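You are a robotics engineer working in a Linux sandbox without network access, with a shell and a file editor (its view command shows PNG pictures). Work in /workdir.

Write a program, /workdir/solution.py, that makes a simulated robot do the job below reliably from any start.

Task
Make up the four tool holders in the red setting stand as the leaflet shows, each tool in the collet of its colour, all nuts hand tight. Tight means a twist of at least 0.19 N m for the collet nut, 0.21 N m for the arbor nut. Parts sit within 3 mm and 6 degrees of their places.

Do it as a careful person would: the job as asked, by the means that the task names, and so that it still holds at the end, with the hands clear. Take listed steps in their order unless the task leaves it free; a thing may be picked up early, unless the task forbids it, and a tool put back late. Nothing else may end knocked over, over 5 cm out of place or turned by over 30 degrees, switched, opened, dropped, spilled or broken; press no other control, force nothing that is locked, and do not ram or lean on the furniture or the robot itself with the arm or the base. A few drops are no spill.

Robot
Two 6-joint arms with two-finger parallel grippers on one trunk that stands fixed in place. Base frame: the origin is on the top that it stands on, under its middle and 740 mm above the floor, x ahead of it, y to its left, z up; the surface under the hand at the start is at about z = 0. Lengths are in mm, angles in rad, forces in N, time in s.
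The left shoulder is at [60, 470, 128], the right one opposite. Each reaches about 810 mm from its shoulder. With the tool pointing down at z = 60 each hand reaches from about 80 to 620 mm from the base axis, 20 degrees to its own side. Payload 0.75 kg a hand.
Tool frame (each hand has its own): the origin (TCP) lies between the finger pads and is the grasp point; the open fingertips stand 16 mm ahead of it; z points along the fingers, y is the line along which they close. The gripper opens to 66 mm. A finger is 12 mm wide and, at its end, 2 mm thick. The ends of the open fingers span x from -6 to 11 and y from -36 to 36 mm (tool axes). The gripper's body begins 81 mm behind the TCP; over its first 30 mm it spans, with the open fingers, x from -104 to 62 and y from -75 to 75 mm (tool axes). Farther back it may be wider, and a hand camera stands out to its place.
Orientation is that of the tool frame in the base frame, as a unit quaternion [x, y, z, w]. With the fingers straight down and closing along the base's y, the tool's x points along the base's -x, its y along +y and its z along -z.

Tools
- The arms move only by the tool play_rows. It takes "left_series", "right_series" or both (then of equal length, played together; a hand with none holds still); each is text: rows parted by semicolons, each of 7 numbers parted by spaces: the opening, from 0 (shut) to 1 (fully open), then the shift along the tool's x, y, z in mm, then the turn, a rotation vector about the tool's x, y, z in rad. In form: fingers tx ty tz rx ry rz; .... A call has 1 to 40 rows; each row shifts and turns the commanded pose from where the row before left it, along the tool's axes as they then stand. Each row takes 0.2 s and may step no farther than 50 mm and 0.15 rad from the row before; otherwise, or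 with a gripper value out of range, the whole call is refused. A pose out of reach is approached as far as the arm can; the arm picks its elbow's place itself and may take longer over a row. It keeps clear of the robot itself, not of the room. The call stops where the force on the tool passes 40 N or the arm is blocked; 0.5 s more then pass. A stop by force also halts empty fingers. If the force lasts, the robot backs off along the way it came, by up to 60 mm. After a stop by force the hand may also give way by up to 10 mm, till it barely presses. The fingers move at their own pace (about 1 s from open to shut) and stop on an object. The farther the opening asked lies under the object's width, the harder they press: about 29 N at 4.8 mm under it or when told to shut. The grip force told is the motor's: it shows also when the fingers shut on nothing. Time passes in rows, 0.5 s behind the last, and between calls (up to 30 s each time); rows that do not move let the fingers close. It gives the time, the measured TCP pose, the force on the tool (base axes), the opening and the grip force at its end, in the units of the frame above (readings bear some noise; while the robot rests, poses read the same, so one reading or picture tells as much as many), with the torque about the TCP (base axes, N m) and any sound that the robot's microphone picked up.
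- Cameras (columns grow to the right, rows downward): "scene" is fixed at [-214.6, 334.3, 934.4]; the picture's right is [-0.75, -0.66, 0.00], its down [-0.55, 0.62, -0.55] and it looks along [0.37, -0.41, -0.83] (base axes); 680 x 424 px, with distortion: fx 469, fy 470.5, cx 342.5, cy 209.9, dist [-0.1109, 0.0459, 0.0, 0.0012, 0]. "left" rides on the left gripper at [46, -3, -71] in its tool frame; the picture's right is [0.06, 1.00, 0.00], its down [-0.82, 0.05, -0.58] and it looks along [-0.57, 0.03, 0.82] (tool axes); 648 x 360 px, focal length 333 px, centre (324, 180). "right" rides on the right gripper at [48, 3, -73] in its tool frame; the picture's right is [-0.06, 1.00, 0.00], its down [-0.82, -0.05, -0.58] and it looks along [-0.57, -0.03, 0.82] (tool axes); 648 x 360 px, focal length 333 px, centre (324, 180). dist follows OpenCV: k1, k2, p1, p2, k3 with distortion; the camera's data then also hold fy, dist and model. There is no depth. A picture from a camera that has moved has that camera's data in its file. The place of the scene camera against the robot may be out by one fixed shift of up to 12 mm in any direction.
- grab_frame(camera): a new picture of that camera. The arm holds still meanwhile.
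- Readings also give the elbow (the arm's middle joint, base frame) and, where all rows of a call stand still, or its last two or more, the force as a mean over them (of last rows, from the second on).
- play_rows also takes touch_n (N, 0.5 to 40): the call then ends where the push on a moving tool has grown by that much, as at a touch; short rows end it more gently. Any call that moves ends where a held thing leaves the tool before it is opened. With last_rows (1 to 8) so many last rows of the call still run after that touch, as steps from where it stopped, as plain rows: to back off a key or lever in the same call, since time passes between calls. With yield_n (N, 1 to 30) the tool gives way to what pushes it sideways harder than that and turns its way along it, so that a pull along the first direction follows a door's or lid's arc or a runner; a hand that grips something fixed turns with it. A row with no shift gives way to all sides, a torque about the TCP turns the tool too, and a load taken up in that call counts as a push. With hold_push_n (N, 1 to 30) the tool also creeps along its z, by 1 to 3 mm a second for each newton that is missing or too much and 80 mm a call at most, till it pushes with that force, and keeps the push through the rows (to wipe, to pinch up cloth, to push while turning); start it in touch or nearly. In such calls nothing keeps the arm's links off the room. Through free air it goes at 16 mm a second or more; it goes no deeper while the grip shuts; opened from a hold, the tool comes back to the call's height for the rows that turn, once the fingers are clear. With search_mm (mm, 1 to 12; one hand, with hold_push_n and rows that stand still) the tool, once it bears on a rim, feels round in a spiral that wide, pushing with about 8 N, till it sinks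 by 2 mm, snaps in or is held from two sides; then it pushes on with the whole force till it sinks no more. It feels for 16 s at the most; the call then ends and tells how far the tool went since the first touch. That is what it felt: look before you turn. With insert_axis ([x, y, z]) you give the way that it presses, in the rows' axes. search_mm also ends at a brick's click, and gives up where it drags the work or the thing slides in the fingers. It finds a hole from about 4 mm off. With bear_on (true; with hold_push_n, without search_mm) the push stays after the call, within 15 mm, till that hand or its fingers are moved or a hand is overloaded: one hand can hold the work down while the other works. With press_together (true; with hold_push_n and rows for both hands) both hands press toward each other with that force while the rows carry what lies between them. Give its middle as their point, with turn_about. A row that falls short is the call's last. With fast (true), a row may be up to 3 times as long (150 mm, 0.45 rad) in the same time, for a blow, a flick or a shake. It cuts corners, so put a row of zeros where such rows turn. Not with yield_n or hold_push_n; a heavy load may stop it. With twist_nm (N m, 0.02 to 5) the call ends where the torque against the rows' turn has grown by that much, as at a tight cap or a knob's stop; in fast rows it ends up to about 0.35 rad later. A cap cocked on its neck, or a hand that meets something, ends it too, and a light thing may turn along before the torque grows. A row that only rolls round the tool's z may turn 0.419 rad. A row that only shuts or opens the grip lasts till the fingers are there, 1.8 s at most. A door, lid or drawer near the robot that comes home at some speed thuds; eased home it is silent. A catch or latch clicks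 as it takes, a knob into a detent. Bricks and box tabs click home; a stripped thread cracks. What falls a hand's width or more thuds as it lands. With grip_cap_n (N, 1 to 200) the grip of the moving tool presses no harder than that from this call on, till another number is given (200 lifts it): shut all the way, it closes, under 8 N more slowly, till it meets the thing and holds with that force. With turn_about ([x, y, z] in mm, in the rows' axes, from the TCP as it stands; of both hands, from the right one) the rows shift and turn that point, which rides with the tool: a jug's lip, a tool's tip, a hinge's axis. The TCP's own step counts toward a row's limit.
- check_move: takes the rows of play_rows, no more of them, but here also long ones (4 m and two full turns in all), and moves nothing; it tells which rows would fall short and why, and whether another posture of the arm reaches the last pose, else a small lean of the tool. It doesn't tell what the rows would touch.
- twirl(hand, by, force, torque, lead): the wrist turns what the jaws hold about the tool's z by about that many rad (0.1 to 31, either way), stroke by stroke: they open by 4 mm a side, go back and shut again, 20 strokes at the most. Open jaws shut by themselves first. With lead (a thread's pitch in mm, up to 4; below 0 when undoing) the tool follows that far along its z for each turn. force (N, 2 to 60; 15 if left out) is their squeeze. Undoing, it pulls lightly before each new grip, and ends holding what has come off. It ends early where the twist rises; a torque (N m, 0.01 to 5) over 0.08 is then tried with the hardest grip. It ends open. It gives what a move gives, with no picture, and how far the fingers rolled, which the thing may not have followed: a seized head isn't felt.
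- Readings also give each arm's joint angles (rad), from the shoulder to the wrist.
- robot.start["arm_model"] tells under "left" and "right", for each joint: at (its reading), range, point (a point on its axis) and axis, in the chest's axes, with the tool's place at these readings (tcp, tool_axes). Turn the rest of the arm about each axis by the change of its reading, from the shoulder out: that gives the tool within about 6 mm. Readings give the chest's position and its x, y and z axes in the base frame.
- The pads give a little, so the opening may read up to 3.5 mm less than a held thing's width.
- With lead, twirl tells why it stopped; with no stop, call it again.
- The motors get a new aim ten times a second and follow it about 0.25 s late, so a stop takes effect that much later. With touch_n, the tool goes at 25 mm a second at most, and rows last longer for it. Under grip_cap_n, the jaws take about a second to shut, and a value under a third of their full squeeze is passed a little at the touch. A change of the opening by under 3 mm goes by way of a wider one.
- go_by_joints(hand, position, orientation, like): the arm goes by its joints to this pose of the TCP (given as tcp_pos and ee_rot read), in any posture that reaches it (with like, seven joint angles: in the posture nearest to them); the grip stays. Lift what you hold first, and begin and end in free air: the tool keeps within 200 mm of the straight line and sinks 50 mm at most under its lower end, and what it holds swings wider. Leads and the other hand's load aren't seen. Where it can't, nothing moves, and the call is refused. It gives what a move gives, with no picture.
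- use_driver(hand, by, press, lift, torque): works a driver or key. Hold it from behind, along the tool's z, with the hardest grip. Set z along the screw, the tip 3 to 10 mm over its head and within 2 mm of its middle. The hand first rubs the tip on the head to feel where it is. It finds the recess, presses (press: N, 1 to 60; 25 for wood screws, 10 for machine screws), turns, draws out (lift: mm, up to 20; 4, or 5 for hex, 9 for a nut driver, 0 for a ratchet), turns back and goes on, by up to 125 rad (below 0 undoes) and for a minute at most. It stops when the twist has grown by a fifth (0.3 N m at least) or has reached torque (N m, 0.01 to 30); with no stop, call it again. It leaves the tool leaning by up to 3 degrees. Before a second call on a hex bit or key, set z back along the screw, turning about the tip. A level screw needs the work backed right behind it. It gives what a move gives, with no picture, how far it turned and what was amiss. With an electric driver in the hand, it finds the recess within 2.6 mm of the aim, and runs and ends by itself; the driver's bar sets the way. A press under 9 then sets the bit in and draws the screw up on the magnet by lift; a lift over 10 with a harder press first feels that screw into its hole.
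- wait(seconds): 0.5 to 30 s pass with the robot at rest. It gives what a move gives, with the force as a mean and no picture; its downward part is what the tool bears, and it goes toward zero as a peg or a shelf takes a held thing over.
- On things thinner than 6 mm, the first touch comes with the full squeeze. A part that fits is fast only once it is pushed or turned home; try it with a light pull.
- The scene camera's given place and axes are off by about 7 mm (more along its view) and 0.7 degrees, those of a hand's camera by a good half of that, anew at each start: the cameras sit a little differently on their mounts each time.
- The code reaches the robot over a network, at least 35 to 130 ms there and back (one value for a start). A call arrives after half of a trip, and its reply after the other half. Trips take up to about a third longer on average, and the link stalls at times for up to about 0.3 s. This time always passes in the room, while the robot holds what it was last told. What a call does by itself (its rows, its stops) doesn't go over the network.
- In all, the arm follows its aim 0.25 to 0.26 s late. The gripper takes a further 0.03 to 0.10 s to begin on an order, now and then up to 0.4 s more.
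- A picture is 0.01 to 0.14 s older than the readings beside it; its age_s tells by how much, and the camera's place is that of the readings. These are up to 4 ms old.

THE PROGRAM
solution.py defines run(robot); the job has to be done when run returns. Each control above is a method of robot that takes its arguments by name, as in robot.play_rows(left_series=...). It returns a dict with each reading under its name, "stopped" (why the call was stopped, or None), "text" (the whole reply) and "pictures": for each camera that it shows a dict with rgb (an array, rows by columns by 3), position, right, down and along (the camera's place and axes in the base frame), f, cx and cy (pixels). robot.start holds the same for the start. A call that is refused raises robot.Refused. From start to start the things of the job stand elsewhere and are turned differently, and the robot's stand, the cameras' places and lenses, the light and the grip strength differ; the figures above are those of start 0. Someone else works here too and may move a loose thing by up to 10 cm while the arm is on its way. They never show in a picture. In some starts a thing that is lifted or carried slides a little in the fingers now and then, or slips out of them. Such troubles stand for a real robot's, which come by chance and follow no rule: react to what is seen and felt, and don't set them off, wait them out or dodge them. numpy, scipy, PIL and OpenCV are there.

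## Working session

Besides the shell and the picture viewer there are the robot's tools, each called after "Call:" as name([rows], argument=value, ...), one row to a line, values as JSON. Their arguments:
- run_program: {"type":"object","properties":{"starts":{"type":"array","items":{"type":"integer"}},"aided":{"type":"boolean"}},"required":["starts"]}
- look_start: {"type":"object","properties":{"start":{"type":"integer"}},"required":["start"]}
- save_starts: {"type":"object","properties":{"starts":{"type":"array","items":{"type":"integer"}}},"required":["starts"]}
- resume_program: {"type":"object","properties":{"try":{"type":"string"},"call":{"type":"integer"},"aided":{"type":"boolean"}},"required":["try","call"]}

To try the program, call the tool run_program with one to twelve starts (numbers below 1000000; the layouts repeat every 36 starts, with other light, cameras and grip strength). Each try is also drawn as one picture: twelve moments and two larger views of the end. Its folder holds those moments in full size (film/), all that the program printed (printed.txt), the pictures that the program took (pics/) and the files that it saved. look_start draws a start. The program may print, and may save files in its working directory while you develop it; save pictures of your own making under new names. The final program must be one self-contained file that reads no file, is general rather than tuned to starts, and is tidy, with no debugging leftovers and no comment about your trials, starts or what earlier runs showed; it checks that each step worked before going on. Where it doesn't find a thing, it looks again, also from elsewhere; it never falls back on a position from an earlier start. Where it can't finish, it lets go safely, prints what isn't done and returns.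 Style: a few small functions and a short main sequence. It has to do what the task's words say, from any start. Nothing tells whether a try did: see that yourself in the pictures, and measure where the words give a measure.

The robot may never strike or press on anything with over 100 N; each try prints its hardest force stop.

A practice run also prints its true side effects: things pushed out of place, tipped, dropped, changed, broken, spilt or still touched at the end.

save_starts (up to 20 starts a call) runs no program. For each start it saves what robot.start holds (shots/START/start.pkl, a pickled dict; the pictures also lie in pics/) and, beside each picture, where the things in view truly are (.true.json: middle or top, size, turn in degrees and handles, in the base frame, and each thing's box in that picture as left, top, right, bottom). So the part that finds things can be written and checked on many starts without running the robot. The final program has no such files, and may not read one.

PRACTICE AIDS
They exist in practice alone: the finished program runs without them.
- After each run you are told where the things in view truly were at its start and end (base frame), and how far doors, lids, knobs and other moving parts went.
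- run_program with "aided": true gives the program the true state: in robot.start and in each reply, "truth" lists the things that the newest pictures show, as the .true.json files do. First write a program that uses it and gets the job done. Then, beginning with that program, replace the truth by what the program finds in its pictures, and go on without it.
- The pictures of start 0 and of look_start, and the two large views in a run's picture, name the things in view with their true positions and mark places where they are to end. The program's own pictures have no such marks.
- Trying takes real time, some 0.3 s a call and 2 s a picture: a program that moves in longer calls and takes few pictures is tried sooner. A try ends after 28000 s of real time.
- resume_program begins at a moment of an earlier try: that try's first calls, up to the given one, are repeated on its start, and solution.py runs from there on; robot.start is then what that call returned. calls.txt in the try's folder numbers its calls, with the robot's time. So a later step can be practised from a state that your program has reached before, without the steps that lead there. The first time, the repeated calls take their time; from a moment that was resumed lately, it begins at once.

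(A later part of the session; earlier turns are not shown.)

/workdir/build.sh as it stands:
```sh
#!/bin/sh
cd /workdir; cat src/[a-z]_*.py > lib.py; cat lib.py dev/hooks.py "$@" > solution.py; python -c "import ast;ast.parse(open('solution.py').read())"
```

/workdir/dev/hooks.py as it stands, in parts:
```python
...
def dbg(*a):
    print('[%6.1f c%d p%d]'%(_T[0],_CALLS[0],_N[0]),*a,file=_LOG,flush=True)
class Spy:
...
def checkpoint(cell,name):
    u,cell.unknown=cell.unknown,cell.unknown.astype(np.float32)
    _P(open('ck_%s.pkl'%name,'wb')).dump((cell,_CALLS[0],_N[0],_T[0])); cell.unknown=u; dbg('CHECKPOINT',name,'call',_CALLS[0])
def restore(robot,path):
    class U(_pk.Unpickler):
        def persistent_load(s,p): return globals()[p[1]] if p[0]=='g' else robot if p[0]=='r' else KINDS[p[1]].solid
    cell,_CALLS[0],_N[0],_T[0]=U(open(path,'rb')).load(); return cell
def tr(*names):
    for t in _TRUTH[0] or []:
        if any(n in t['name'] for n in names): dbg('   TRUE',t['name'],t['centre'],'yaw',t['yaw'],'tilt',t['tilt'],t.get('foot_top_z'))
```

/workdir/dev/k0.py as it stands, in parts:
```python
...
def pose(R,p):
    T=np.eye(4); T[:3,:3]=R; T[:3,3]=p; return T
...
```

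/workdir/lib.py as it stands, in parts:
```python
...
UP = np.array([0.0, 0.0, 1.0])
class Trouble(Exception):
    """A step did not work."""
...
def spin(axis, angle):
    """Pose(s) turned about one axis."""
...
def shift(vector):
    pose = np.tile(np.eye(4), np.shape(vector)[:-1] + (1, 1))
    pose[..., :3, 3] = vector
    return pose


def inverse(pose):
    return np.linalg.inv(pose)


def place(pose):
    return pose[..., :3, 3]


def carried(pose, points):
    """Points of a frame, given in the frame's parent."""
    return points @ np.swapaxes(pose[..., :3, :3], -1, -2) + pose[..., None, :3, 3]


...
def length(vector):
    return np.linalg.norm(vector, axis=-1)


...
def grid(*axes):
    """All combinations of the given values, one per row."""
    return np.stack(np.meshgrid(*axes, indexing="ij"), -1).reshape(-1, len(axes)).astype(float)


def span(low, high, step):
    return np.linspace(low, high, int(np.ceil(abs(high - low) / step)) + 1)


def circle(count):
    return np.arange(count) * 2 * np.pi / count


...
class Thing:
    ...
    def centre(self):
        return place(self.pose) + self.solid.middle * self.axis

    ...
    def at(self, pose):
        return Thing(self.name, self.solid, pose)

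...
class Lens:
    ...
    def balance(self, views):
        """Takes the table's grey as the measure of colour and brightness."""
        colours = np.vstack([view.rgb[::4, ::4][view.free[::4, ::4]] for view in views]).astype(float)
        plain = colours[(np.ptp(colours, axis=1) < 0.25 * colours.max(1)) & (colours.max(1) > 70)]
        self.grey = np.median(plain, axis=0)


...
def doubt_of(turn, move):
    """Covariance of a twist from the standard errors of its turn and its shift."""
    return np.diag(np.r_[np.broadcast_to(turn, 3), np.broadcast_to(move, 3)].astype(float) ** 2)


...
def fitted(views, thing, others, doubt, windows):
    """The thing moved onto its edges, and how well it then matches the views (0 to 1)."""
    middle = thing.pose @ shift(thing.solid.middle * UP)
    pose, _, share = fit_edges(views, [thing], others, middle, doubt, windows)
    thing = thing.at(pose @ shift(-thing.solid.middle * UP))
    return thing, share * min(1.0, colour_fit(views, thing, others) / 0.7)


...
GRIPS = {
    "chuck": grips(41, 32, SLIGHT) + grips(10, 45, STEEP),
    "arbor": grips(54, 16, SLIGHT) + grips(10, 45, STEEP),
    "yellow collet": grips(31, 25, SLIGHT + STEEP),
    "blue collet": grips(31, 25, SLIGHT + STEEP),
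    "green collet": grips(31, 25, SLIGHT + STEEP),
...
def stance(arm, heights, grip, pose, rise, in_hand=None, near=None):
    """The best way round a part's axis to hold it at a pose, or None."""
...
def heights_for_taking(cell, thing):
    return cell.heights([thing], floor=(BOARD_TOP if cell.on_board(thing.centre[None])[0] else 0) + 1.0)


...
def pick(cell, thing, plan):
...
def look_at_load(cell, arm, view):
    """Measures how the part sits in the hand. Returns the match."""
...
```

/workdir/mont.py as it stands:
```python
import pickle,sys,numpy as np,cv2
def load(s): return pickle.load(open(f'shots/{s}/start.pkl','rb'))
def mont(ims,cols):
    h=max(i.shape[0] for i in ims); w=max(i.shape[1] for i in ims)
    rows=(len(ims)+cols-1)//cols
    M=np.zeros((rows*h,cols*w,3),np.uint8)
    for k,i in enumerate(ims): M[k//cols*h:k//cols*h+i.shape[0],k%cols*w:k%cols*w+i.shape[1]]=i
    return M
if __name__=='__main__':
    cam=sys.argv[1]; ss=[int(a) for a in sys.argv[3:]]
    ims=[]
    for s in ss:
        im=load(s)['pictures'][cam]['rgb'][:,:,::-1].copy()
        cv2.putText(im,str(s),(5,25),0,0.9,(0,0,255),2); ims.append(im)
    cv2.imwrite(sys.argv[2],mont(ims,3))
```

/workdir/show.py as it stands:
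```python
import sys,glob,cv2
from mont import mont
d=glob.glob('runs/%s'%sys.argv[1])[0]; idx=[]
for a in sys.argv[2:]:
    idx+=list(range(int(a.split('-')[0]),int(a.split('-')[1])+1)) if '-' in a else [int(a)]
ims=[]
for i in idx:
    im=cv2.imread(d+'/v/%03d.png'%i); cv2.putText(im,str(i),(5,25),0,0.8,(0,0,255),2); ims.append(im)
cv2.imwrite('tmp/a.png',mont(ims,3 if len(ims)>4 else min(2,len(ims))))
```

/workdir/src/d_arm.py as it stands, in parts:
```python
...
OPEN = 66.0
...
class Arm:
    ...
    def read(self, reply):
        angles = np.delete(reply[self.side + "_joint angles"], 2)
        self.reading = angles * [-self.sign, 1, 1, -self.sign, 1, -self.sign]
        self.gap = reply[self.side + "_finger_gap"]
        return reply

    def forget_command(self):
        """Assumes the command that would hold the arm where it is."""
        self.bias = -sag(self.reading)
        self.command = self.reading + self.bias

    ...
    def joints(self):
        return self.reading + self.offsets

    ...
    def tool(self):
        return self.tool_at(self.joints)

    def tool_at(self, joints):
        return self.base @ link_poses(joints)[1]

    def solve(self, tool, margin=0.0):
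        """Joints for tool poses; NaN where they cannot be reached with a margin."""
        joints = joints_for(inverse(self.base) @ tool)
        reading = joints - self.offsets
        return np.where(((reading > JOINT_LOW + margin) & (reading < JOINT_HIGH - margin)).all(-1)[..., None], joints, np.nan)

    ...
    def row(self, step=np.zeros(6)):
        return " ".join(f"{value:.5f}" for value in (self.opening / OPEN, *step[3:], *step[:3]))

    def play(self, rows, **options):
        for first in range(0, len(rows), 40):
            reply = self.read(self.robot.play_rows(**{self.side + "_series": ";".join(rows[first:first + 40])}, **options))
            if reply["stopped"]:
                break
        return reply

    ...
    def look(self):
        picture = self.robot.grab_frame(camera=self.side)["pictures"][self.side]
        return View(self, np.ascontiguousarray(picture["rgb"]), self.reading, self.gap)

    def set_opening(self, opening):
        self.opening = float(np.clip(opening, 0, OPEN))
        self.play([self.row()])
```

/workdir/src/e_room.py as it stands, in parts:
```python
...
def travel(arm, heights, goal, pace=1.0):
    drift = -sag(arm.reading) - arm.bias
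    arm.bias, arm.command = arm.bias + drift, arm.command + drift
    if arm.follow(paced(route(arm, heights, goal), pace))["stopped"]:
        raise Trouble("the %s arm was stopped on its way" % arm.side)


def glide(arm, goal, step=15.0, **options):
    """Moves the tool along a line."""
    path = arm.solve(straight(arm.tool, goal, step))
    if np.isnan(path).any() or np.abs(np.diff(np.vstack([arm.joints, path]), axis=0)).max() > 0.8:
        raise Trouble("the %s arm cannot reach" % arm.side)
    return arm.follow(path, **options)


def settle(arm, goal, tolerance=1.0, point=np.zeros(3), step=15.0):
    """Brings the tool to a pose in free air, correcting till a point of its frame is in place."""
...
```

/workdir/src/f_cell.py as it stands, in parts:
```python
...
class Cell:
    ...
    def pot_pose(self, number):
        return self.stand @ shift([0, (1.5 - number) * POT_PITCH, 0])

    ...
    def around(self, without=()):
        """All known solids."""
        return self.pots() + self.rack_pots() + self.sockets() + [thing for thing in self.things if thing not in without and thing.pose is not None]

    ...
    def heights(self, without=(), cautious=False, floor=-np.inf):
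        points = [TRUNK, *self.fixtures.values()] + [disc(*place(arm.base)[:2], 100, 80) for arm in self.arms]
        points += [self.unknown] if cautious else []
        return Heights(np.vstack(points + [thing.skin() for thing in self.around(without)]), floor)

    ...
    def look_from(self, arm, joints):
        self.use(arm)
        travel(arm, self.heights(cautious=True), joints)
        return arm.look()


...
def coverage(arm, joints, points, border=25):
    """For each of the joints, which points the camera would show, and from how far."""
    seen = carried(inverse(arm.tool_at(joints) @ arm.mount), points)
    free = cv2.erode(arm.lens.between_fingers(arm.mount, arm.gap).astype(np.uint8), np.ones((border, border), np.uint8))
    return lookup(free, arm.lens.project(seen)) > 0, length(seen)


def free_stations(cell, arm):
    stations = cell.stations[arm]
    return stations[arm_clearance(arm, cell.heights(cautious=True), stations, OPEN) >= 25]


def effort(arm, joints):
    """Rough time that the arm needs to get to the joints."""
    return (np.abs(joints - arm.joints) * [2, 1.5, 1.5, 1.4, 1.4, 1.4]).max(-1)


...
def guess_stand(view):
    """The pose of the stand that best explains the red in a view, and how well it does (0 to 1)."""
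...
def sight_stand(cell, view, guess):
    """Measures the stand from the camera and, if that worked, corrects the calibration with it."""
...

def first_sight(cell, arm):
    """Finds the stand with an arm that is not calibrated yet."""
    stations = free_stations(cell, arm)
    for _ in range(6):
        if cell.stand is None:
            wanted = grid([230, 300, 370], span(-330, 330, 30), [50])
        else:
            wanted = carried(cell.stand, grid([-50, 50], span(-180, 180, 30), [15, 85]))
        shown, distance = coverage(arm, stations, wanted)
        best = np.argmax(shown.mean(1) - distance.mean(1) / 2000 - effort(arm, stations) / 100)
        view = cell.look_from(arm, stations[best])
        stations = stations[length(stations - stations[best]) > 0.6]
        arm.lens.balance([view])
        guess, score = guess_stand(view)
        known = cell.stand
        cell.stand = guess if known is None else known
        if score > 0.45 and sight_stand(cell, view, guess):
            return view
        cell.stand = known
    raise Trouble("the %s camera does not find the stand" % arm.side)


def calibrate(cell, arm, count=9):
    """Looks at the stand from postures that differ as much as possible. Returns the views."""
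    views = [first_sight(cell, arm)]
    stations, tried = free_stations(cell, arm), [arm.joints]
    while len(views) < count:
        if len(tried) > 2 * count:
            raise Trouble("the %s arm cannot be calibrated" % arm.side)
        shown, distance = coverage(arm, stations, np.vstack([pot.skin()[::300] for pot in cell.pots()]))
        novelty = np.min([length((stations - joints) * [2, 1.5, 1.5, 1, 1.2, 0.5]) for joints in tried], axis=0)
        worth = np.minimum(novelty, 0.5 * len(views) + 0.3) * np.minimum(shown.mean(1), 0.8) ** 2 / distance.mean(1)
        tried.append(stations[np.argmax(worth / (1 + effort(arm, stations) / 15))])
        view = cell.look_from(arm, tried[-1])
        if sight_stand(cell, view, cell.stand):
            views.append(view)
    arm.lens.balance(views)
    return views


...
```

Call:
run_program(starts=[2,8], aided=true)

```text
start 2: the program ran to its end; ended at 140 s after 70 calls; force stops 0; side effects: none; picture: runs/012_start2/film.png
truly, at the start (base frame, mm): collet chuck middle [500.0, 308.0, 22.0], turned 32.0 degrees; yellow collet middle [408.0, 54.0, 17.0], turned 147.0 degrees; drill middle [453.0, -317.0, 56.0], turned -90.0 degrees; collet chuck middle [184.0, 298.0, 22.0], turned 112.0 degrees; blue collet middle [156.0, -295.0, 17.0], turned 151.0 degrees; reamer middle [453.0, -173.0, 58.0], turned -90.0 degrees; collet chuck middle [171.0, 90.0, 22.0], turned 73.0 degrees; green collet middle [442.0, -17.0, 17.0], turned -168.0 degrees; end mill middle [453.0, -245.0, 50.0], turned -90.0 degrees; brush arbor middle [375.0, 237.0, 22.0], turned -54.0 degrees; spacer sleeve middle [389.0, -206.0, 32.0], turned 102.0 degrees; deburring brush middle [250.0, -215.0, 31.0], turned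 -90.0 degrees; brush washer middle [250.0, -288.0, 29.0], turned -90.0 degrees; collet nut middle [333.0, -173.0, 35.0], turned -90.0 degrees; collet nut middle [326.0, -255.0, 35.0], turned -77.0 degrees; collet nut middle [333.0, -317.0, 35.0], turned -90.0 degrees
truly, at the end (base frame, mm): collet chuck middle [500.0, 308.0, 22.0], turned 32.0 degrees; yellow collet middle [408.0, 54.0, 17.0], turned 147.0 degrees; drill middle [453.0, -317.0, 56.0], turned -90.0 degrees; collet chuck middle [184.0, 298.0, 22.0], turned 112.0 degrees; blue collet middle [156.0, -295.0, 17.0], turned 151.0 degrees; reamer middle [453.0, -173.0, 58.0], turned -90.0 degrees; collet chuck middle [171.0, 90.0, 22.0], turned 73.0 degrees; green collet middle [442.0, -17.0, 17.0], turned -168.0 degrees; end mill middle [453.0, -245.0, 50.0], turned -90.0 degrees; brush arbor middle [375.0, 237.0, 22.0], turned -54.0 degrees; spacer sleeve middle [389.0, -206.0, 32.0], turned 102.0 degrees; deburring brush middle [250.0, -215.0, 31.0], turned -90.0 degrees; brush washer middle [250.0, -288.0, 29.0], turned -90.0 degrees; collet nut middle [333.0, -173.0, 35.0], turned -90.0 degrees; collet nut middle [326.0, -255.0, 35.0], turned -77.0 degrees; collet nut middle [333.0, -317.0, 35.0], turned -90.0 degrees
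[139.9] [33] [70] 24.47320522 []

start 8: the program crashed; ended at 20 s after 13 calls; force stops 0; side effects: none; picture: runs/012_start8/film.png
truly, at the start (base frame, mm): collet chuck middle [420.0, 26.0, 22.0], turned -172.0 degrees; yellow collet middle [529.0, -499.0, 17.0], turned 9.0 degrees; drill middle [443.0, -453.0, 56.0], turned -86.0 degrees; collet chuck middle [223.0, 13.0, 24.0], turned 8.0 degrees; blue collet middle [455.0, -562.0, 17.0], turned -23.0 degrees; reamer middle [434.0, -309.0, 58.0], turned -86.0 degrees; collet chuck middle [372.0, -58.0, 22.0], turned 28.0 degrees; green collet middle [179.0, -74.0, 17.0], turned -4.0 degrees; end mill middle [439.0, -381.0, 50.0], turned -86.0 degrees; brush arbor middle [233.0, 379.0, 22.0], turned -95.0 degrees; deburring brush middle [234.0, -365.0, 31.0], turned -86.0 degrees; brush washer middle [239.0, -438.0, 29.0], turned -86.0 degrees; collet nut middle [314.0, -317.0, 35.0], turned -86.0 degrees; collet nut middle [342.0, -378.0, 35.0], turned 29.0 degrees; collet nut middle [332.0, -485.0, 35.0], turned 10.0 degrees; arbor nut middle [243.0, -496.0, 31.0], turned -86.0 degrees
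truly, at the end (base frame, mm): collet chuck middle [420.0, 26.0, 22.0], turned -172.0 degrees; yellow collet middle [529.0, -499.0, 17.0], turned 9.0 degrees; drill middle [443.0, -453.0, 56.0], turned -86.0 degrees; collet chuck middle [223.0, 13.0, 24.0], turned 8.0 degrees; blue collet middle [455.0, -562.0, 17.0], turned -23.0 degrees; reamer middle [434.0, -309.0, 58.0], turned -86.0 degrees; collet chuck middle [372.0, -58.0, 22.0], turned 28.0 degrees; green collet middle [179.0, -74.0, 17.0], turned -4.0 degrees; end mill middle [439.0, -381.0, 50.0], turned -86.0 degrees; brush arbor middle [233.0, 379.0, 22.0], turned -95.0 degrees; spacer sleeve middle [229.0, -295.0, 32.0], turned -86.0 degrees; deburring brush middle [234.0, -365.0, 31.0], turned -86.0 degrees; brush washer middle [239.0, -438.0, 29.0], turned -86.0 degrees; collet nut middle [314.0, -317.0, 35.0], turned -86.0 degrees; collet nut middle [342.0, -378.0, 35.0], turned 29.0 degrees; collet nut middle [332.0, -485.0, 35.0], turned 10.0 degrees
Traceback (most recent call last):
  File "solution.py", line 1466, in run
    views=[v for arm in cell.arms for v in calibrate(cell,arm,10)]
                                           ~~~~~~~~~^^^^^^^^^^^^^
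  File "solution.py", line 989, in calibrate
    views = [first_sight(cell, arm)]
             ~~~~~~~~~~~^^^^^^^^^^^
  File "solution.py", line 984, in first_sight
    raise Trouble("the %s camera does not find the stand" % arm.side)
<run_path>.Trouble: the left camera does not find the stand
```

```bash
cd /workdir && cat runs/012_start8/log.txt | head; head -3 runs/011_start8/log.txt; python show.py 012_start8 0-5; grep -n "guess_stand(view)" -B3 -A6 lib.py | sed -n 14,40p
```

```text
[   4.7 c3 p1] fit share 0.39 [  0.04  -0.05  -0.01  15.28 -25.93 -34.1 ]
[   7.4 c5 p2] fit share 0.38 [  0.04  -0.01  -0.01  -4.64  -8.91 -23.15]
[   9.4 c7 p3] fit share 0.42 [ -0.04   0.01  -0.03  -1.14 -25.02 -21.9 ]
977-        arm.lens.balance([view])
978:        guess, score = guess_stand(view)
979-        known = cell.stand
980-        cell.stand = guess if known is None else known
981-        if score > 0.45 and sight_stand(cell, view, guess):
982-            return view
983-        cell.stand = known
984-    raise Trouble("the %s camera does not find the stand" % arm.side)
```

View /workdir/tmp/a.png

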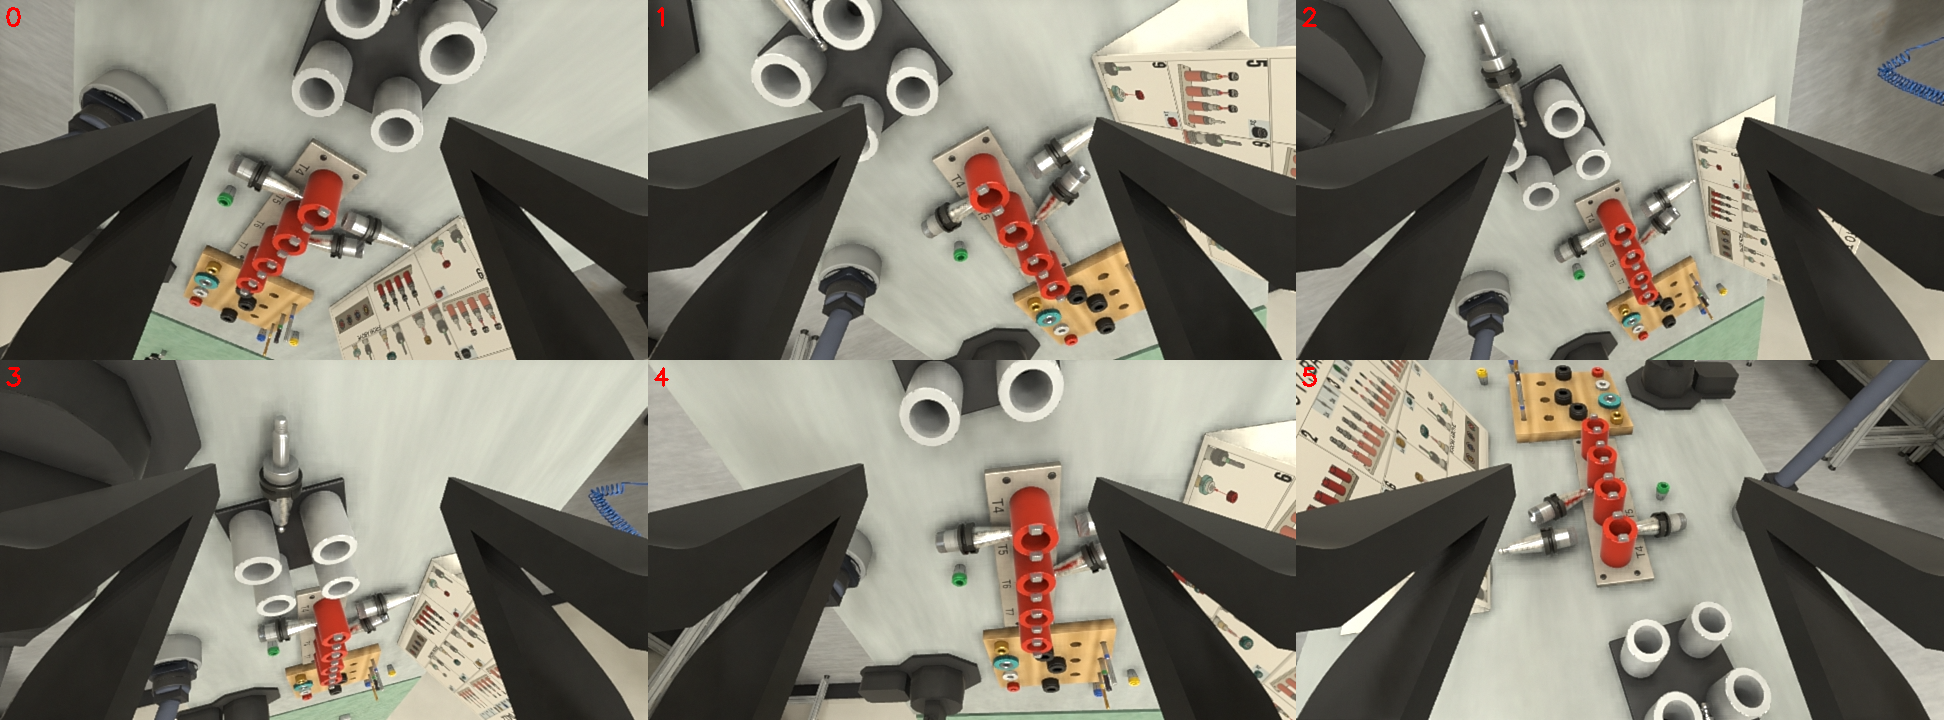

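```bash
cd /workdir && python - <<'EOF'
s=open('src/f_cell.py').read()
a=s.index('def first_sight'); b=s.index('def calibrate')
s=s[:a]+'''def first_sight(cell, arm):
    """Finds the stand with an arm that is not calibrated yet."""
    stations, guess, known = free_stations(cell, arm), cell.stand, cell.stand
    for _ in range(10):
        if guess is None:
            wanted = grid([230, 300, 370], span(-330, 330, 30), [50])
        else:
            wanted = carried(guess, grid([-50, 50], span(-180, 180, 30), [15, 85]))
        shown, distance = coverage(arm, stations, wanted)
        steep = place(arm.tool_at(stations) @ arm.mount)[:, 2:] / distance
        best = np.argmax((shown * steep).mean(1) - distance.mean(1) / 1000 - effort(arm, stations) / 100)
        view = cell.look_from(arm, stations[best])
        stations = stations[length(stations - stations[best]) > 0.6]
        arm.lens.balance([view])
        guess, score = guess_stand(view)
        cell.stand = guess if known is None else known
        if score > 0.45 and sight_stand(cell, view, guess):
            return view
        cell.stand, guess = known, guess if score > 0.3 and known is None else known
    raise Trouble("the %s camera does not find the stand" % arm.side)


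'''+s[b:]
open('src/f_cell.py','w').write(s)
EOF
cat > dev/r4.py <<'EOF'
def seat_of(cell,n,h): return cell.pot_pose(n)@shift([0,0,h])
def plans(cell,thing,seat,rise,take_rise=60):
    H1=heights_for_taking(cell,thing); H2=cell.heights([thing]); out=[]
    for arm in cell.arms:
        for g in GRIPS[thing.name]:
            a=stance(arm,H1,g,thing.pose,take_rise); b=a and stance(arm,H2,g,seat,rise)
            if b: out.append((a.cost+b.cost,a,b))
    return sorted(out,key=lambda p:p[0])
def run(robot):
    robot=Spy(robot); cell=restore(robot,'/workdir/runs/012_start2/ck_survey.pkl')
    for n,name in enumerate(['chuck','chuck','chuck','arbor']):
        seat=seat_of(cell,n,85+18)
        opts=[(p[0],t) for t in cell.things if t.name==name and t.centre[2]<50 for p in [plans(cell,t,seat,62)] if p]
        dbg(n,[(round(p[0],1),p[1].arm.side,round(np.degrees(p[1].grip.tilt)),t.centre) for p,t in opts])
        if not opts: continue
        (c,a,b),thing=min(opts,key=lambda o:o[0][0]); arm=a.arm
        pick(cell,thing,a); dbg('force',robot.wait(seconds=0.5)[arm.side+'_wrist_force'])
        b=stance(arm,cell.heights(),a.grip,seat,62,arm.in_hand)
        travel(arm,cell.heights(),arm.solve(b.hover),0.7)
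        look_at_load(cell,arm,arm.look()); tr(name); dbg('believed',thing.at(arm.tool@arm.in_hand).centre)
        b=stance(arm,cell.heights(),a.grip,seat,55,arm.in_hand,arm.joints)
        m1=settle(arm,b.hover,2); m2=settle(arm,b.tool,1.5,step=10); dbg('miss',m1,m2)
        arm.set_opening(b.opening); arm.held=None; thing.pose=seat_of(cell,n,90)
        arm.opening=OPEN; glide(arm,b.hover); v=arm.look(); tr(name)
        seen,m=fitted([v],thing,cell.around([thing]),doubt_of(0.01,[1,1,6]),(14,9,5,3,2)); dbg('seat',m,place(inverse(cell.pot_pose(n))@seen.pose)); thing.pose=seen.pose
        checkpoint(cell,'h%d'%n)
EOF
./build.sh dev/r4.py
```

```text
(no output)
```

Call:
resume_program(try="012_start2", call=70, aided=true)

```text
start 2: the program ran to its end; ended at 233 s after 56 calls; force stops 0; side effects: none; picture: runs/013_start2/film.png
truly, at the start (base frame, mm): collet chuck middle [500.0, 308.0, 22.0], turned 32.0 degrees; yellow collet middle [408.0, 54.0, 17.0], turned 147.0 degrees; drill middle [453.0, -317.0, 56.0], turned -90.0 degrees; collet chuck middle [184.0, 298.0, 22.0], turned 112.0 degrees; blue collet middle [156.0, -295.0, 17.0], turned 151.0 degrees; reamer middle [453.0, -173.0, 58.0], turned -90.0 degrees; collet chuck middle [171.0, 90.0, 22.0], turned 73.0 degrees; green collet middle [442.0, -17.0, 17.0], turned -168.0 degrees; end mill middle [453.0, -245.0, 50.0], turned -90.0 degrees; brush arbor middle [375.0, 237.0, 22.0], turned -54.0 degrees; spacer sleeve middle [389.0, -206.0, 32.0], turned 102.0 degrees; deburring brush middle [250.0, -215.0, 31.0], turned -90.0 degrees; brush washer middle [250.0, -288.0, 29.0], turned -90.0 degrees; collet nut middle [333.0, -173.0, 35.0], turned -90.0 degrees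; collet nut middle [326.0, -255.0, 35.0], turned -77.0 degrees; collet nut middle [333.0, -317.0, 35.0], turned -90.0 degrees
truly, at the end (base frame, mm): drill middle [453.0, -317.0, 56.0], turned -90.0 degrees; collet chuck middle [294.0, 37.0, 85.0], turned -12.0 degrees; blue collet middle [156.0, -295.0, 17.0], turned 151.0 degrees; reamer middle [453.0, -173.0, 58.0], turned -90.0 degrees; end mill middle [453.0, -245.0, 50.0], turned -90.0 degrees; brush arbor middle [375.0, 237.0, 22.0], turned -54.0 degrees; deburring brush middle [250.0, -215.0, 31.0], turned -90.0 degrees; brush washer middle [250.0, -288.0, 29.0], turned -90.0 degrees; collet nut middle [326.0, -255.0, 35.0], turned -77.0 degrees; collet nut middle [333.0, -317.0, 35.0], turned -90.0 degrees; arbor nut middle [250.0, -347.0, 31.0], turned -90.0 degrees; tool leaflet middle [595.0, 44.0, 133.0], turned -92.0 degrees; collet board middle [345.0, -245.0, 12.0], turned -90.0 degrees; holder carrier middle [337.0, 368.0, 40.0], turned -92.0 degrees
```

```bash
cd /workdir && cat runs/013_start2/log.txt | cut -c1-260; ls runs/013_start2/v; python show.py 013_start2 33-41
```

```text
[ 139.9 c70 p33] 0 [(np.float64(7.3), 'left', 50, array([507.22, 306.03,  22.25])), (np.float64(8.8), 'left', 80, array([190.57, 297.92,  20.71])), (np.float64(4.4), 'left', 50, array([174.34,  91.21,  21.06]))]
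[ 148.2 c72 p34] look chuck match 0.54 [ 1.27 -0.6  -0.97] [-0.3  -0.95 -0.  ]
[ 154.7 c78 p34] gripped chuck left tilt 50 cost 2.4 open 61 miss 1.8 1.2 gap 45.1 [-0.18 -0.31  0.47]
[ 157.6 c80 p34]   CALL wait {'seconds': 0.5} stopped None |  F[0.0, -0.2, 0.7] T[0.02, -0.03, -0.03] gap 65.8
[ 157.6 c80 p34] force [0.1, -0.2, -6.0]
[ 165.4 c82 p35] load chuck share 0.45 gap 45.1 [ 0.1   0.81 -0.13  0.12 -0.14  1.11]
[ 165.4 c82 p35]    TRUE collet chuck [500.0, 308.0, 22.0] yaw 32.0 tilt 90 [0.0, 43.0]
[ 165.4 c82 p35]    TRUE collet chuck [184.0, 298.0, 22.0] yaw 112.0 tilt 90 [0.0, 43.0]
[ 165.4 c82 p35]    TRUE collet chuck [295.0, 207.0, 161.0] yaw -120.0 tilt 1 [97.0, 224.0]
[ 165.4 c82 p35] believed [300.96 208.1  160.2 ]
[ 169.6 c86 p35] miss 1.3352209481629722 0.4397354959460539
[ 172.0 c89 p36]    TRUE collet chuck [500.0, 308.0, 22.0] yaw 32.0 tilt 90 [0.0, 43.0]
[ 172.0 c89 p36]    TRUE collet chuck [184.0, 298.0, 22.0] yaw 112.0 tilt 90 [0.0, 43.0]
[ 172.0 c89 p36]    TRUE collet chuck [294.0, 209.0, 85.0] yaw -123.0 tilt 0 [22.0, 148.0]
[ 172.0 c89 p36] seat 0.2479878831424745 [-0.31  0.41 92.08]
[ 172.0 c89 p36] CHECKPOINT h0 call 89
[ 172.0 c89 p36] 1 [(np.float64(7.3), 'left', 50, array([507.22, 306.03,  22.25])), (np.float64(8.8), 'left', 80, array([190.57, 297.92,  20.71]))]
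[ 176.8 c91 p37] look chuck match 0.50 [-1.14  0.8  -1.35] [ 0.85  0.53 -0.02]
[ 184.6 c98 p37] gripped chuck left tilt 50 cost 5.2 open 61 miss 1.6 1.0 gap 44.6 [-0.63 -0.63  0.3 ]
[ 187.5 c100 p37]   CALL wait {'seconds': 0.5} stopped None |  F[-0.3, -0.3, 0.9] T[0.02, -0.04, 0.02] gap 65.8
[ 187.5 c100 p37] force [-0.1, -0.2, -6.1]
[ 197.7 c103 p38] load chuck share 0.46 gap 43.4 [ 0.13  0.02 -0.15  2.71  0.07 -3.64]
[ 197.7 c103 p38]    TRUE collet chuck [291.0, 117.0, 165.0] yaw 69.0 tilt 2 [100.0, 229.0]
[ 197.7 c103 p38]    TRUE collet chuck [184.0, 298.0, 22.0] yaw 112.0 tilt 90 [0.0, 43.0]
[ 197.7 c103 p38]    TRUE collet chuck [294.0, 209.0, 85.0] yaw -123.0 tilt 0 [22.0, 148.0]
[ 197.7 c103 p38] believed [294.48 116.01 166.64]
[ 200.6 c105 p38] miss 1.2886848651759335 0.8836446612293098
[ 203.0 c108 p39]    TRUE collet chuck [296.0, 123.0, 85.0] yaw 70.0 tilt 0 [22.0, 148.0]
[ 203.0 c108 p39]    TRUE collet chuck [184.0, 298.0, 22.0] yaw 112.0 tilt 90 [0.0, 43.0]
[ 203.0 c108 p39]    TRUE collet chuck [294.0, 209.0, 85.0] yaw -123.0 tilt 0 [22.0, 148.0]
[ 203.0 c108 p39] seat 0.34611464340161 [ 0.46  0.81 91.49]
[ 203.0 c108 p39] CHECKPOINT h1 call 108
[ 203.0 c108 p39] 2 [(np.float64(8.9), 'left', 80, array([190.57, 297.92,  20.71]))]
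[ 206.3 c110 p40] look chuck match 0.53 [-0.82 -0.07 -2.11] [-0.37  0.93  0.  ]
[ 211.5 c114 p40] gripped chuck left tilt 80 cost 4.6 open 61 miss 1.1 1.3 gap 41.8 [-1.14 -0.25  1.2 ]
[ 214.3 c116 p40]   CALL wait {'seconds': 0.5} stopped None |  F[-0.3, 1.0, 0.5] T[0.0, 0.01, -0.02] gap 65.8
[ 214.3 c116 p40] force [-1.1, -0.3, -6.7]
[ 226.3 c119 p41] load chuck share 0.55 gap 41.5 [ 0.02  0.09 -0.18  1.21 -0.1  -2.77]
[ 226.3 c119 p41]    TRUE collet chuck [296.0, 123.0, 85.0] yaw 70.0 tilt 0 [22.0, 148.0]
[ 226.3 c119 p41]    TRUE collet chuck [289.0, 38.0, 149.0] yaw -11.0 tilt 1 [86.0, 213.0]
[ 226.3 c119 p41]    TRUE collet chuck [294.0, 209.0, 85.0] yaw -123.0 tilt 0 [22.0, 148.0]
[ 226.3 c119 p41] believed [295.54  36.78 149.63]
[ 230.7 c123 p41] miss 1.8955862114390682 0.7063259673562695
[ 233.0 c126 p42]    TRUE collet chuck [296.0, 123.0, 85.0] yaw 70.0 tilt 0 [22.0, 148.0]
[ 233.0 c126 p42]    TRUE collet chuck [294.0, 37.0, 85.0] yaw -12.0 tilt 0 [22.0, 148.0]
[ 233.0 c126 p42]    TRUE collet chuck [294.0, 209.0, 85.0] yaw -123.0 tilt 0 [22.0, 148.0]
[ 233.0 c126 p42] seat 0.5348196201404289 [-0.1  -0.18 90.17]
[ 233.0 c126 p42] CHECKPOINT h2 call 126
[ 233.0 c126 p42] 3 []
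033.pkl
033.png
034.pkl
034.png
035.pkl
035.png
036.pkl
036.png
037.pkl
037.png
038.pkl
038.png
039.pkl
039.png
040.pkl
040.png
041.pkl
041.png
```

View /workdir/tmp/a.png

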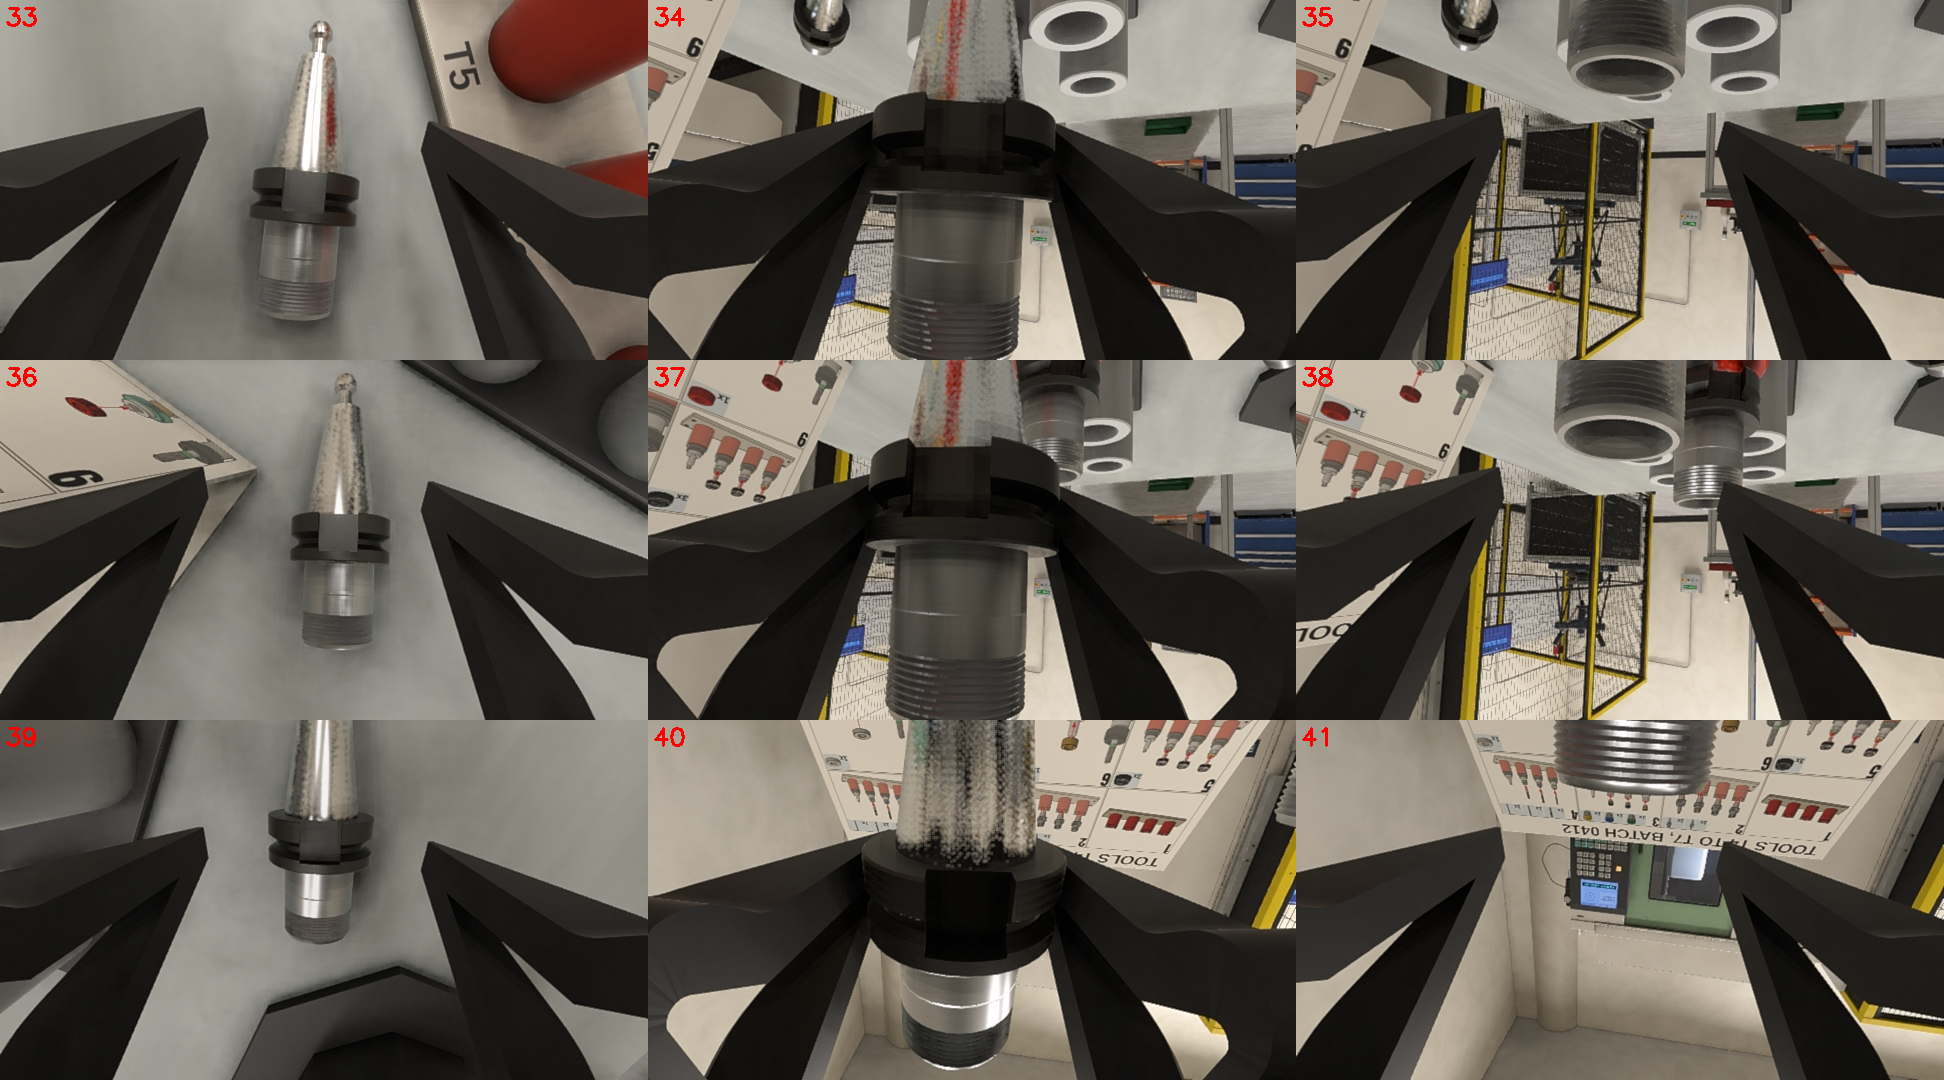

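```bash
cd /workdir && cat > dev/common.py <<'EOF'
def seat_of(cell,n,h): return cell.pot_pose(n)@shift([0,0,h])
def plans(cell,thing,seat,rise,take_rise=60,without=()):
    H1=heights_for_taking(cell,thing); H2=cell.heights([thing,*without]); out=[]
    for arm in cell.arms:
        for g in GRIPS[thing.name]:
            a=stance(arm,H1,g,thing.pose,take_rise); b=a and stance(arm,H2,g,seat,rise)
            if b: out.append((a.cost+b.cost,a,b))
    return sorted(out,key=lambda p:p[0])
def at_pot(cell,n): return [t for t in cell.things if t.pose is not None and length((place(t.pose)-place(cell.pot_pose(n)))[:2])<10]
def rel(cell,n,pose): return place(inverse(cell.pot_pose(n))@pose)
EOF
cat > dev/r5.py <<'EOF'
def run(robot):
    robot=Spy(robot); cell=restore(robot,'/workdir/runs/013_start2/ck_h2.pkl')
    for n in range(3):
        thing=at_pot(cell,n)[0]; thing.pose=seat_of(cell,n,92); g=GRIPS['chuck'][0]; arm=cell.arms[0]
        tools=thing.pose@spin(Z,circle(48))@inverse(g.in_hand); q=arm.solve(tools); k=np.nanargmin(np.abs(q[:,5]+1.8)); tool=tools[k]
        arm.opening=OPEN; travel(arm,cell.heights(),arm.solve(shift(45*UP)@tool)); v=arm.look()
        seen,m=fitted([v],thing,cell.around([thing]),doubt_of(0.01,[1,1,6]),(14,9,5,3,2)); dbg('seat',m,rel(cell,n,seen.pose))
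        settle(arm,tool,1.5); arm.set_opening(0); dbg('gap',arm.gap)
        z0=arm.tool[2,3]; q0=arm.joints[5]
        if n==0:
            glide(arm,shift(-6*UP)@arm.tool,free=False)
            for i in range(7):
                r=arm.play([arm.row(np.array([0,0,0.125,0,0,0]))]*4,twist_nm=0.25); dbg('z',arm.tool[2,3]-z0,'turn',arm.joints[5]-q0)
                if r['stopped']: break
        elif n==1:
            r=arm.play([arm.row()]*3+[arm.row(np.array([0,0,0.125,0,0,0]))]*28,twist_nm=0.25,hold_push_n=5); dbg('z',arm.tool[2,3]-z0,'turn',arm.joints[5]-q0)
        else:
            glide(arm,shift(-8*UP)@arm.tool,free=False)
            r=arm.play([arm.row(np.array([0,0,0.2,0,0,0]))]*18,twist_nm=0.2); dbg('z',arm.tool[2,3]-z0,'turn',arm.joints[5]-q0)
        arm.forget_command(); arm.set_opening(OPEN); glide(arm,shift(45*UP)@arm.tool); v=arm.look(); tr('chuck','stand')
        seen,m=fitted([v],thing,cell.around([thing]),doubt_of(0.01,[1,1,6]),(14,9,5,3,2)); dbg('seat',m,rel(cell,n,seen.pose)); thing.pose=seat_of(cell,n,85)
    checkpoint(cell,'k')
EOF
./build.sh dev/common.py dev/r5.py
```

```text
(no output)
```

Call:
resume_program(try="013_start2", call=126, aided=true)

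```text
start 2: the program crashed; ended at 234 s after 3 calls; force stops 1, the hardest at 67 N; side effects: none; picture: runs/014_start2/film.png
truly, at the start (base frame, mm): collet chuck middle [500.0, 308.0, 22.0], turned 32.0 degrees; yellow collet middle [408.0, 54.0, 17.0], turned 147.0 degrees; drill middle [453.0, -317.0, 56.0], turned -90.0 degrees; collet chuck middle [184.0, 298.0, 22.0], turned 112.0 degrees; blue collet middle [156.0, -295.0, 17.0], turned 151.0 degrees; reamer middle [453.0, -173.0, 58.0], turned -90.0 degrees; collet chuck middle [171.0, 90.0, 22.0], turned 73.0 degrees; green collet middle [442.0, -17.0, 17.0], turned -168.0 degrees; end mill middle [453.0, -245.0, 50.0], turned -90.0 degrees; brush arbor middle [375.0, 237.0, 22.0], turned -54.0 degrees; spacer sleeve middle [389.0, -206.0, 32.0], turned 102.0 degrees; deburring brush middle [250.0, -215.0, 31.0], turned -90.0 degrees; brush washer middle [250.0, -288.0, 29.0], turned -90.0 degrees; collet nut middle [333.0, -173.0, 35.0], turned -90.0 degrees; collet nut middle [326.0, -255.0, 35.0], turned -77.0 degrees; collet nut middle [333.0, -317.0, 35.0], turned -90.0 degrees
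truly, at the end (base frame, mm): collet chuck middle [294.0, 122.0, 85.0], turned 75.0 degrees; drill middle [453.0, -317.0, 56.0], turned -90.0 degrees; collet chuck middle [29.0, 234.0, 19.0], turned -18.0 degrees; blue collet middle [156.0, -295.0, 17.0], turned 151.0 degrees; reamer middle [453.0, -173.0, 58.0], turned -90.0 degrees; collet chuck middle [295.0, 209.0, 85.0], turned -119.0 degrees; green collet middle [442.0, -17.0, 17.0], turned -168.0 degrees; end mill middle [453.0, -245.0, 50.0], turned -90.0 degrees; spacer sleeve middle [389.0, -206.0, 32.0], turned 102.0 degrees; deburring brush middle [250.0, -215.0, 31.0], turned -90.0 degrees; brush washer middle [250.0, -288.0, 29.0], turned -90.0 degrees; collet nut middle [333.0, -173.0, 35.0], turned -90.0 degrees; collet nut middle [326.0, -255.0, 35.0], turned -77.0 degrees; collet nut middle [333.0, -317.0, 35.0], turned -90.0 degrees; arbor nut middle [250.0, -347.0, 31.0], turned -90.0 degrees; holder carrier middle [341.0, 376.0, 40.0], turned -93.0 degrees
Traceback (most recent call last):
  File "solution.py", line 1481, in run
    settle(arm,tool,1.5); arm.set_opening(0); dbg('gap',arm.gap)
    ~~~~~~^^^^^^^^^^^^^^
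  File "solution.py", line 805, in settle
    raise Trouble("the %s hand met something" % arm.side)
<run_path>.Trouble: the left hand met something
```

```bash
cd /workdir && cat runs/014_start2/log.txt | grep -v "tilt 90" | cut -c1-400; tail -3 runs/014_start2/calls.txt; head -3 runs/014_start2/calls.txt
```

```text
[ 230.8 c128 p43] seat 0.0 [ 0.  0. 92.]
[ 234.4 c129 p43]   CALL play_rows {} stopped stopped in row 15 (left hand): the force on the tool passed its limit at 67 N (the readings are from after the stop); the commanded pose is now the measured one | left hand out of reach, approached as far as the arm can: row 14 (row 14: the arm would meet the robot's body; short by 7.0 mm and 0.017 rad) left joints allow a turn about the tool's z of: [
127 230.8 s play_rows
128 230.9 s grab_frame
129 234.4 s play_rows
1 3.1 s play_rows
2 5.5 s play_rows
3 5.5 s grab_frame
```

```bash
cd /workdir && cat runs/014_start2/log.txt | cut -c400-900; ls runs/014_start2 runs/014_start2/film; python - <<'EOF'
import pickle,numpy as np
np.set_printoptions(suppress=True,precision=2)
for f in ['013_start2/v/041','014_start2/v/042']:
    p=pickle.load(open('runs/%s.pkl'%f,'rb')); print(p['reading'])
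EOF
```

```text
[4.712, -1.222] stops so far: 1, the hardest at 67 N stopped in row 15 (left hand): the force on the tool passed its limit at 67 N (the readings are from after the stop); the commanded pose is now the measured one F[1.5, -2.2, -1.1] T[0.03, 0.06, -0.03] gap 60.4
runs/014_start2:
calls.txt
film
film.png
log.txt
pics
printed.txt
solution.py
v

runs/014_start2/film:
00_140s.png
01_148s.png
02_156s.png
03_165s.png
04_177s.png
05_186s.png
06_186s.png
07_198s.png
08_208s.png
09_220s.png
10_234s.png
11_234s.png
[-1.44  0.39  1.82  1.6   1.29 -2.25]
[-1.06 -0.14  2.28 -2.28  1.29 -1.39]
```

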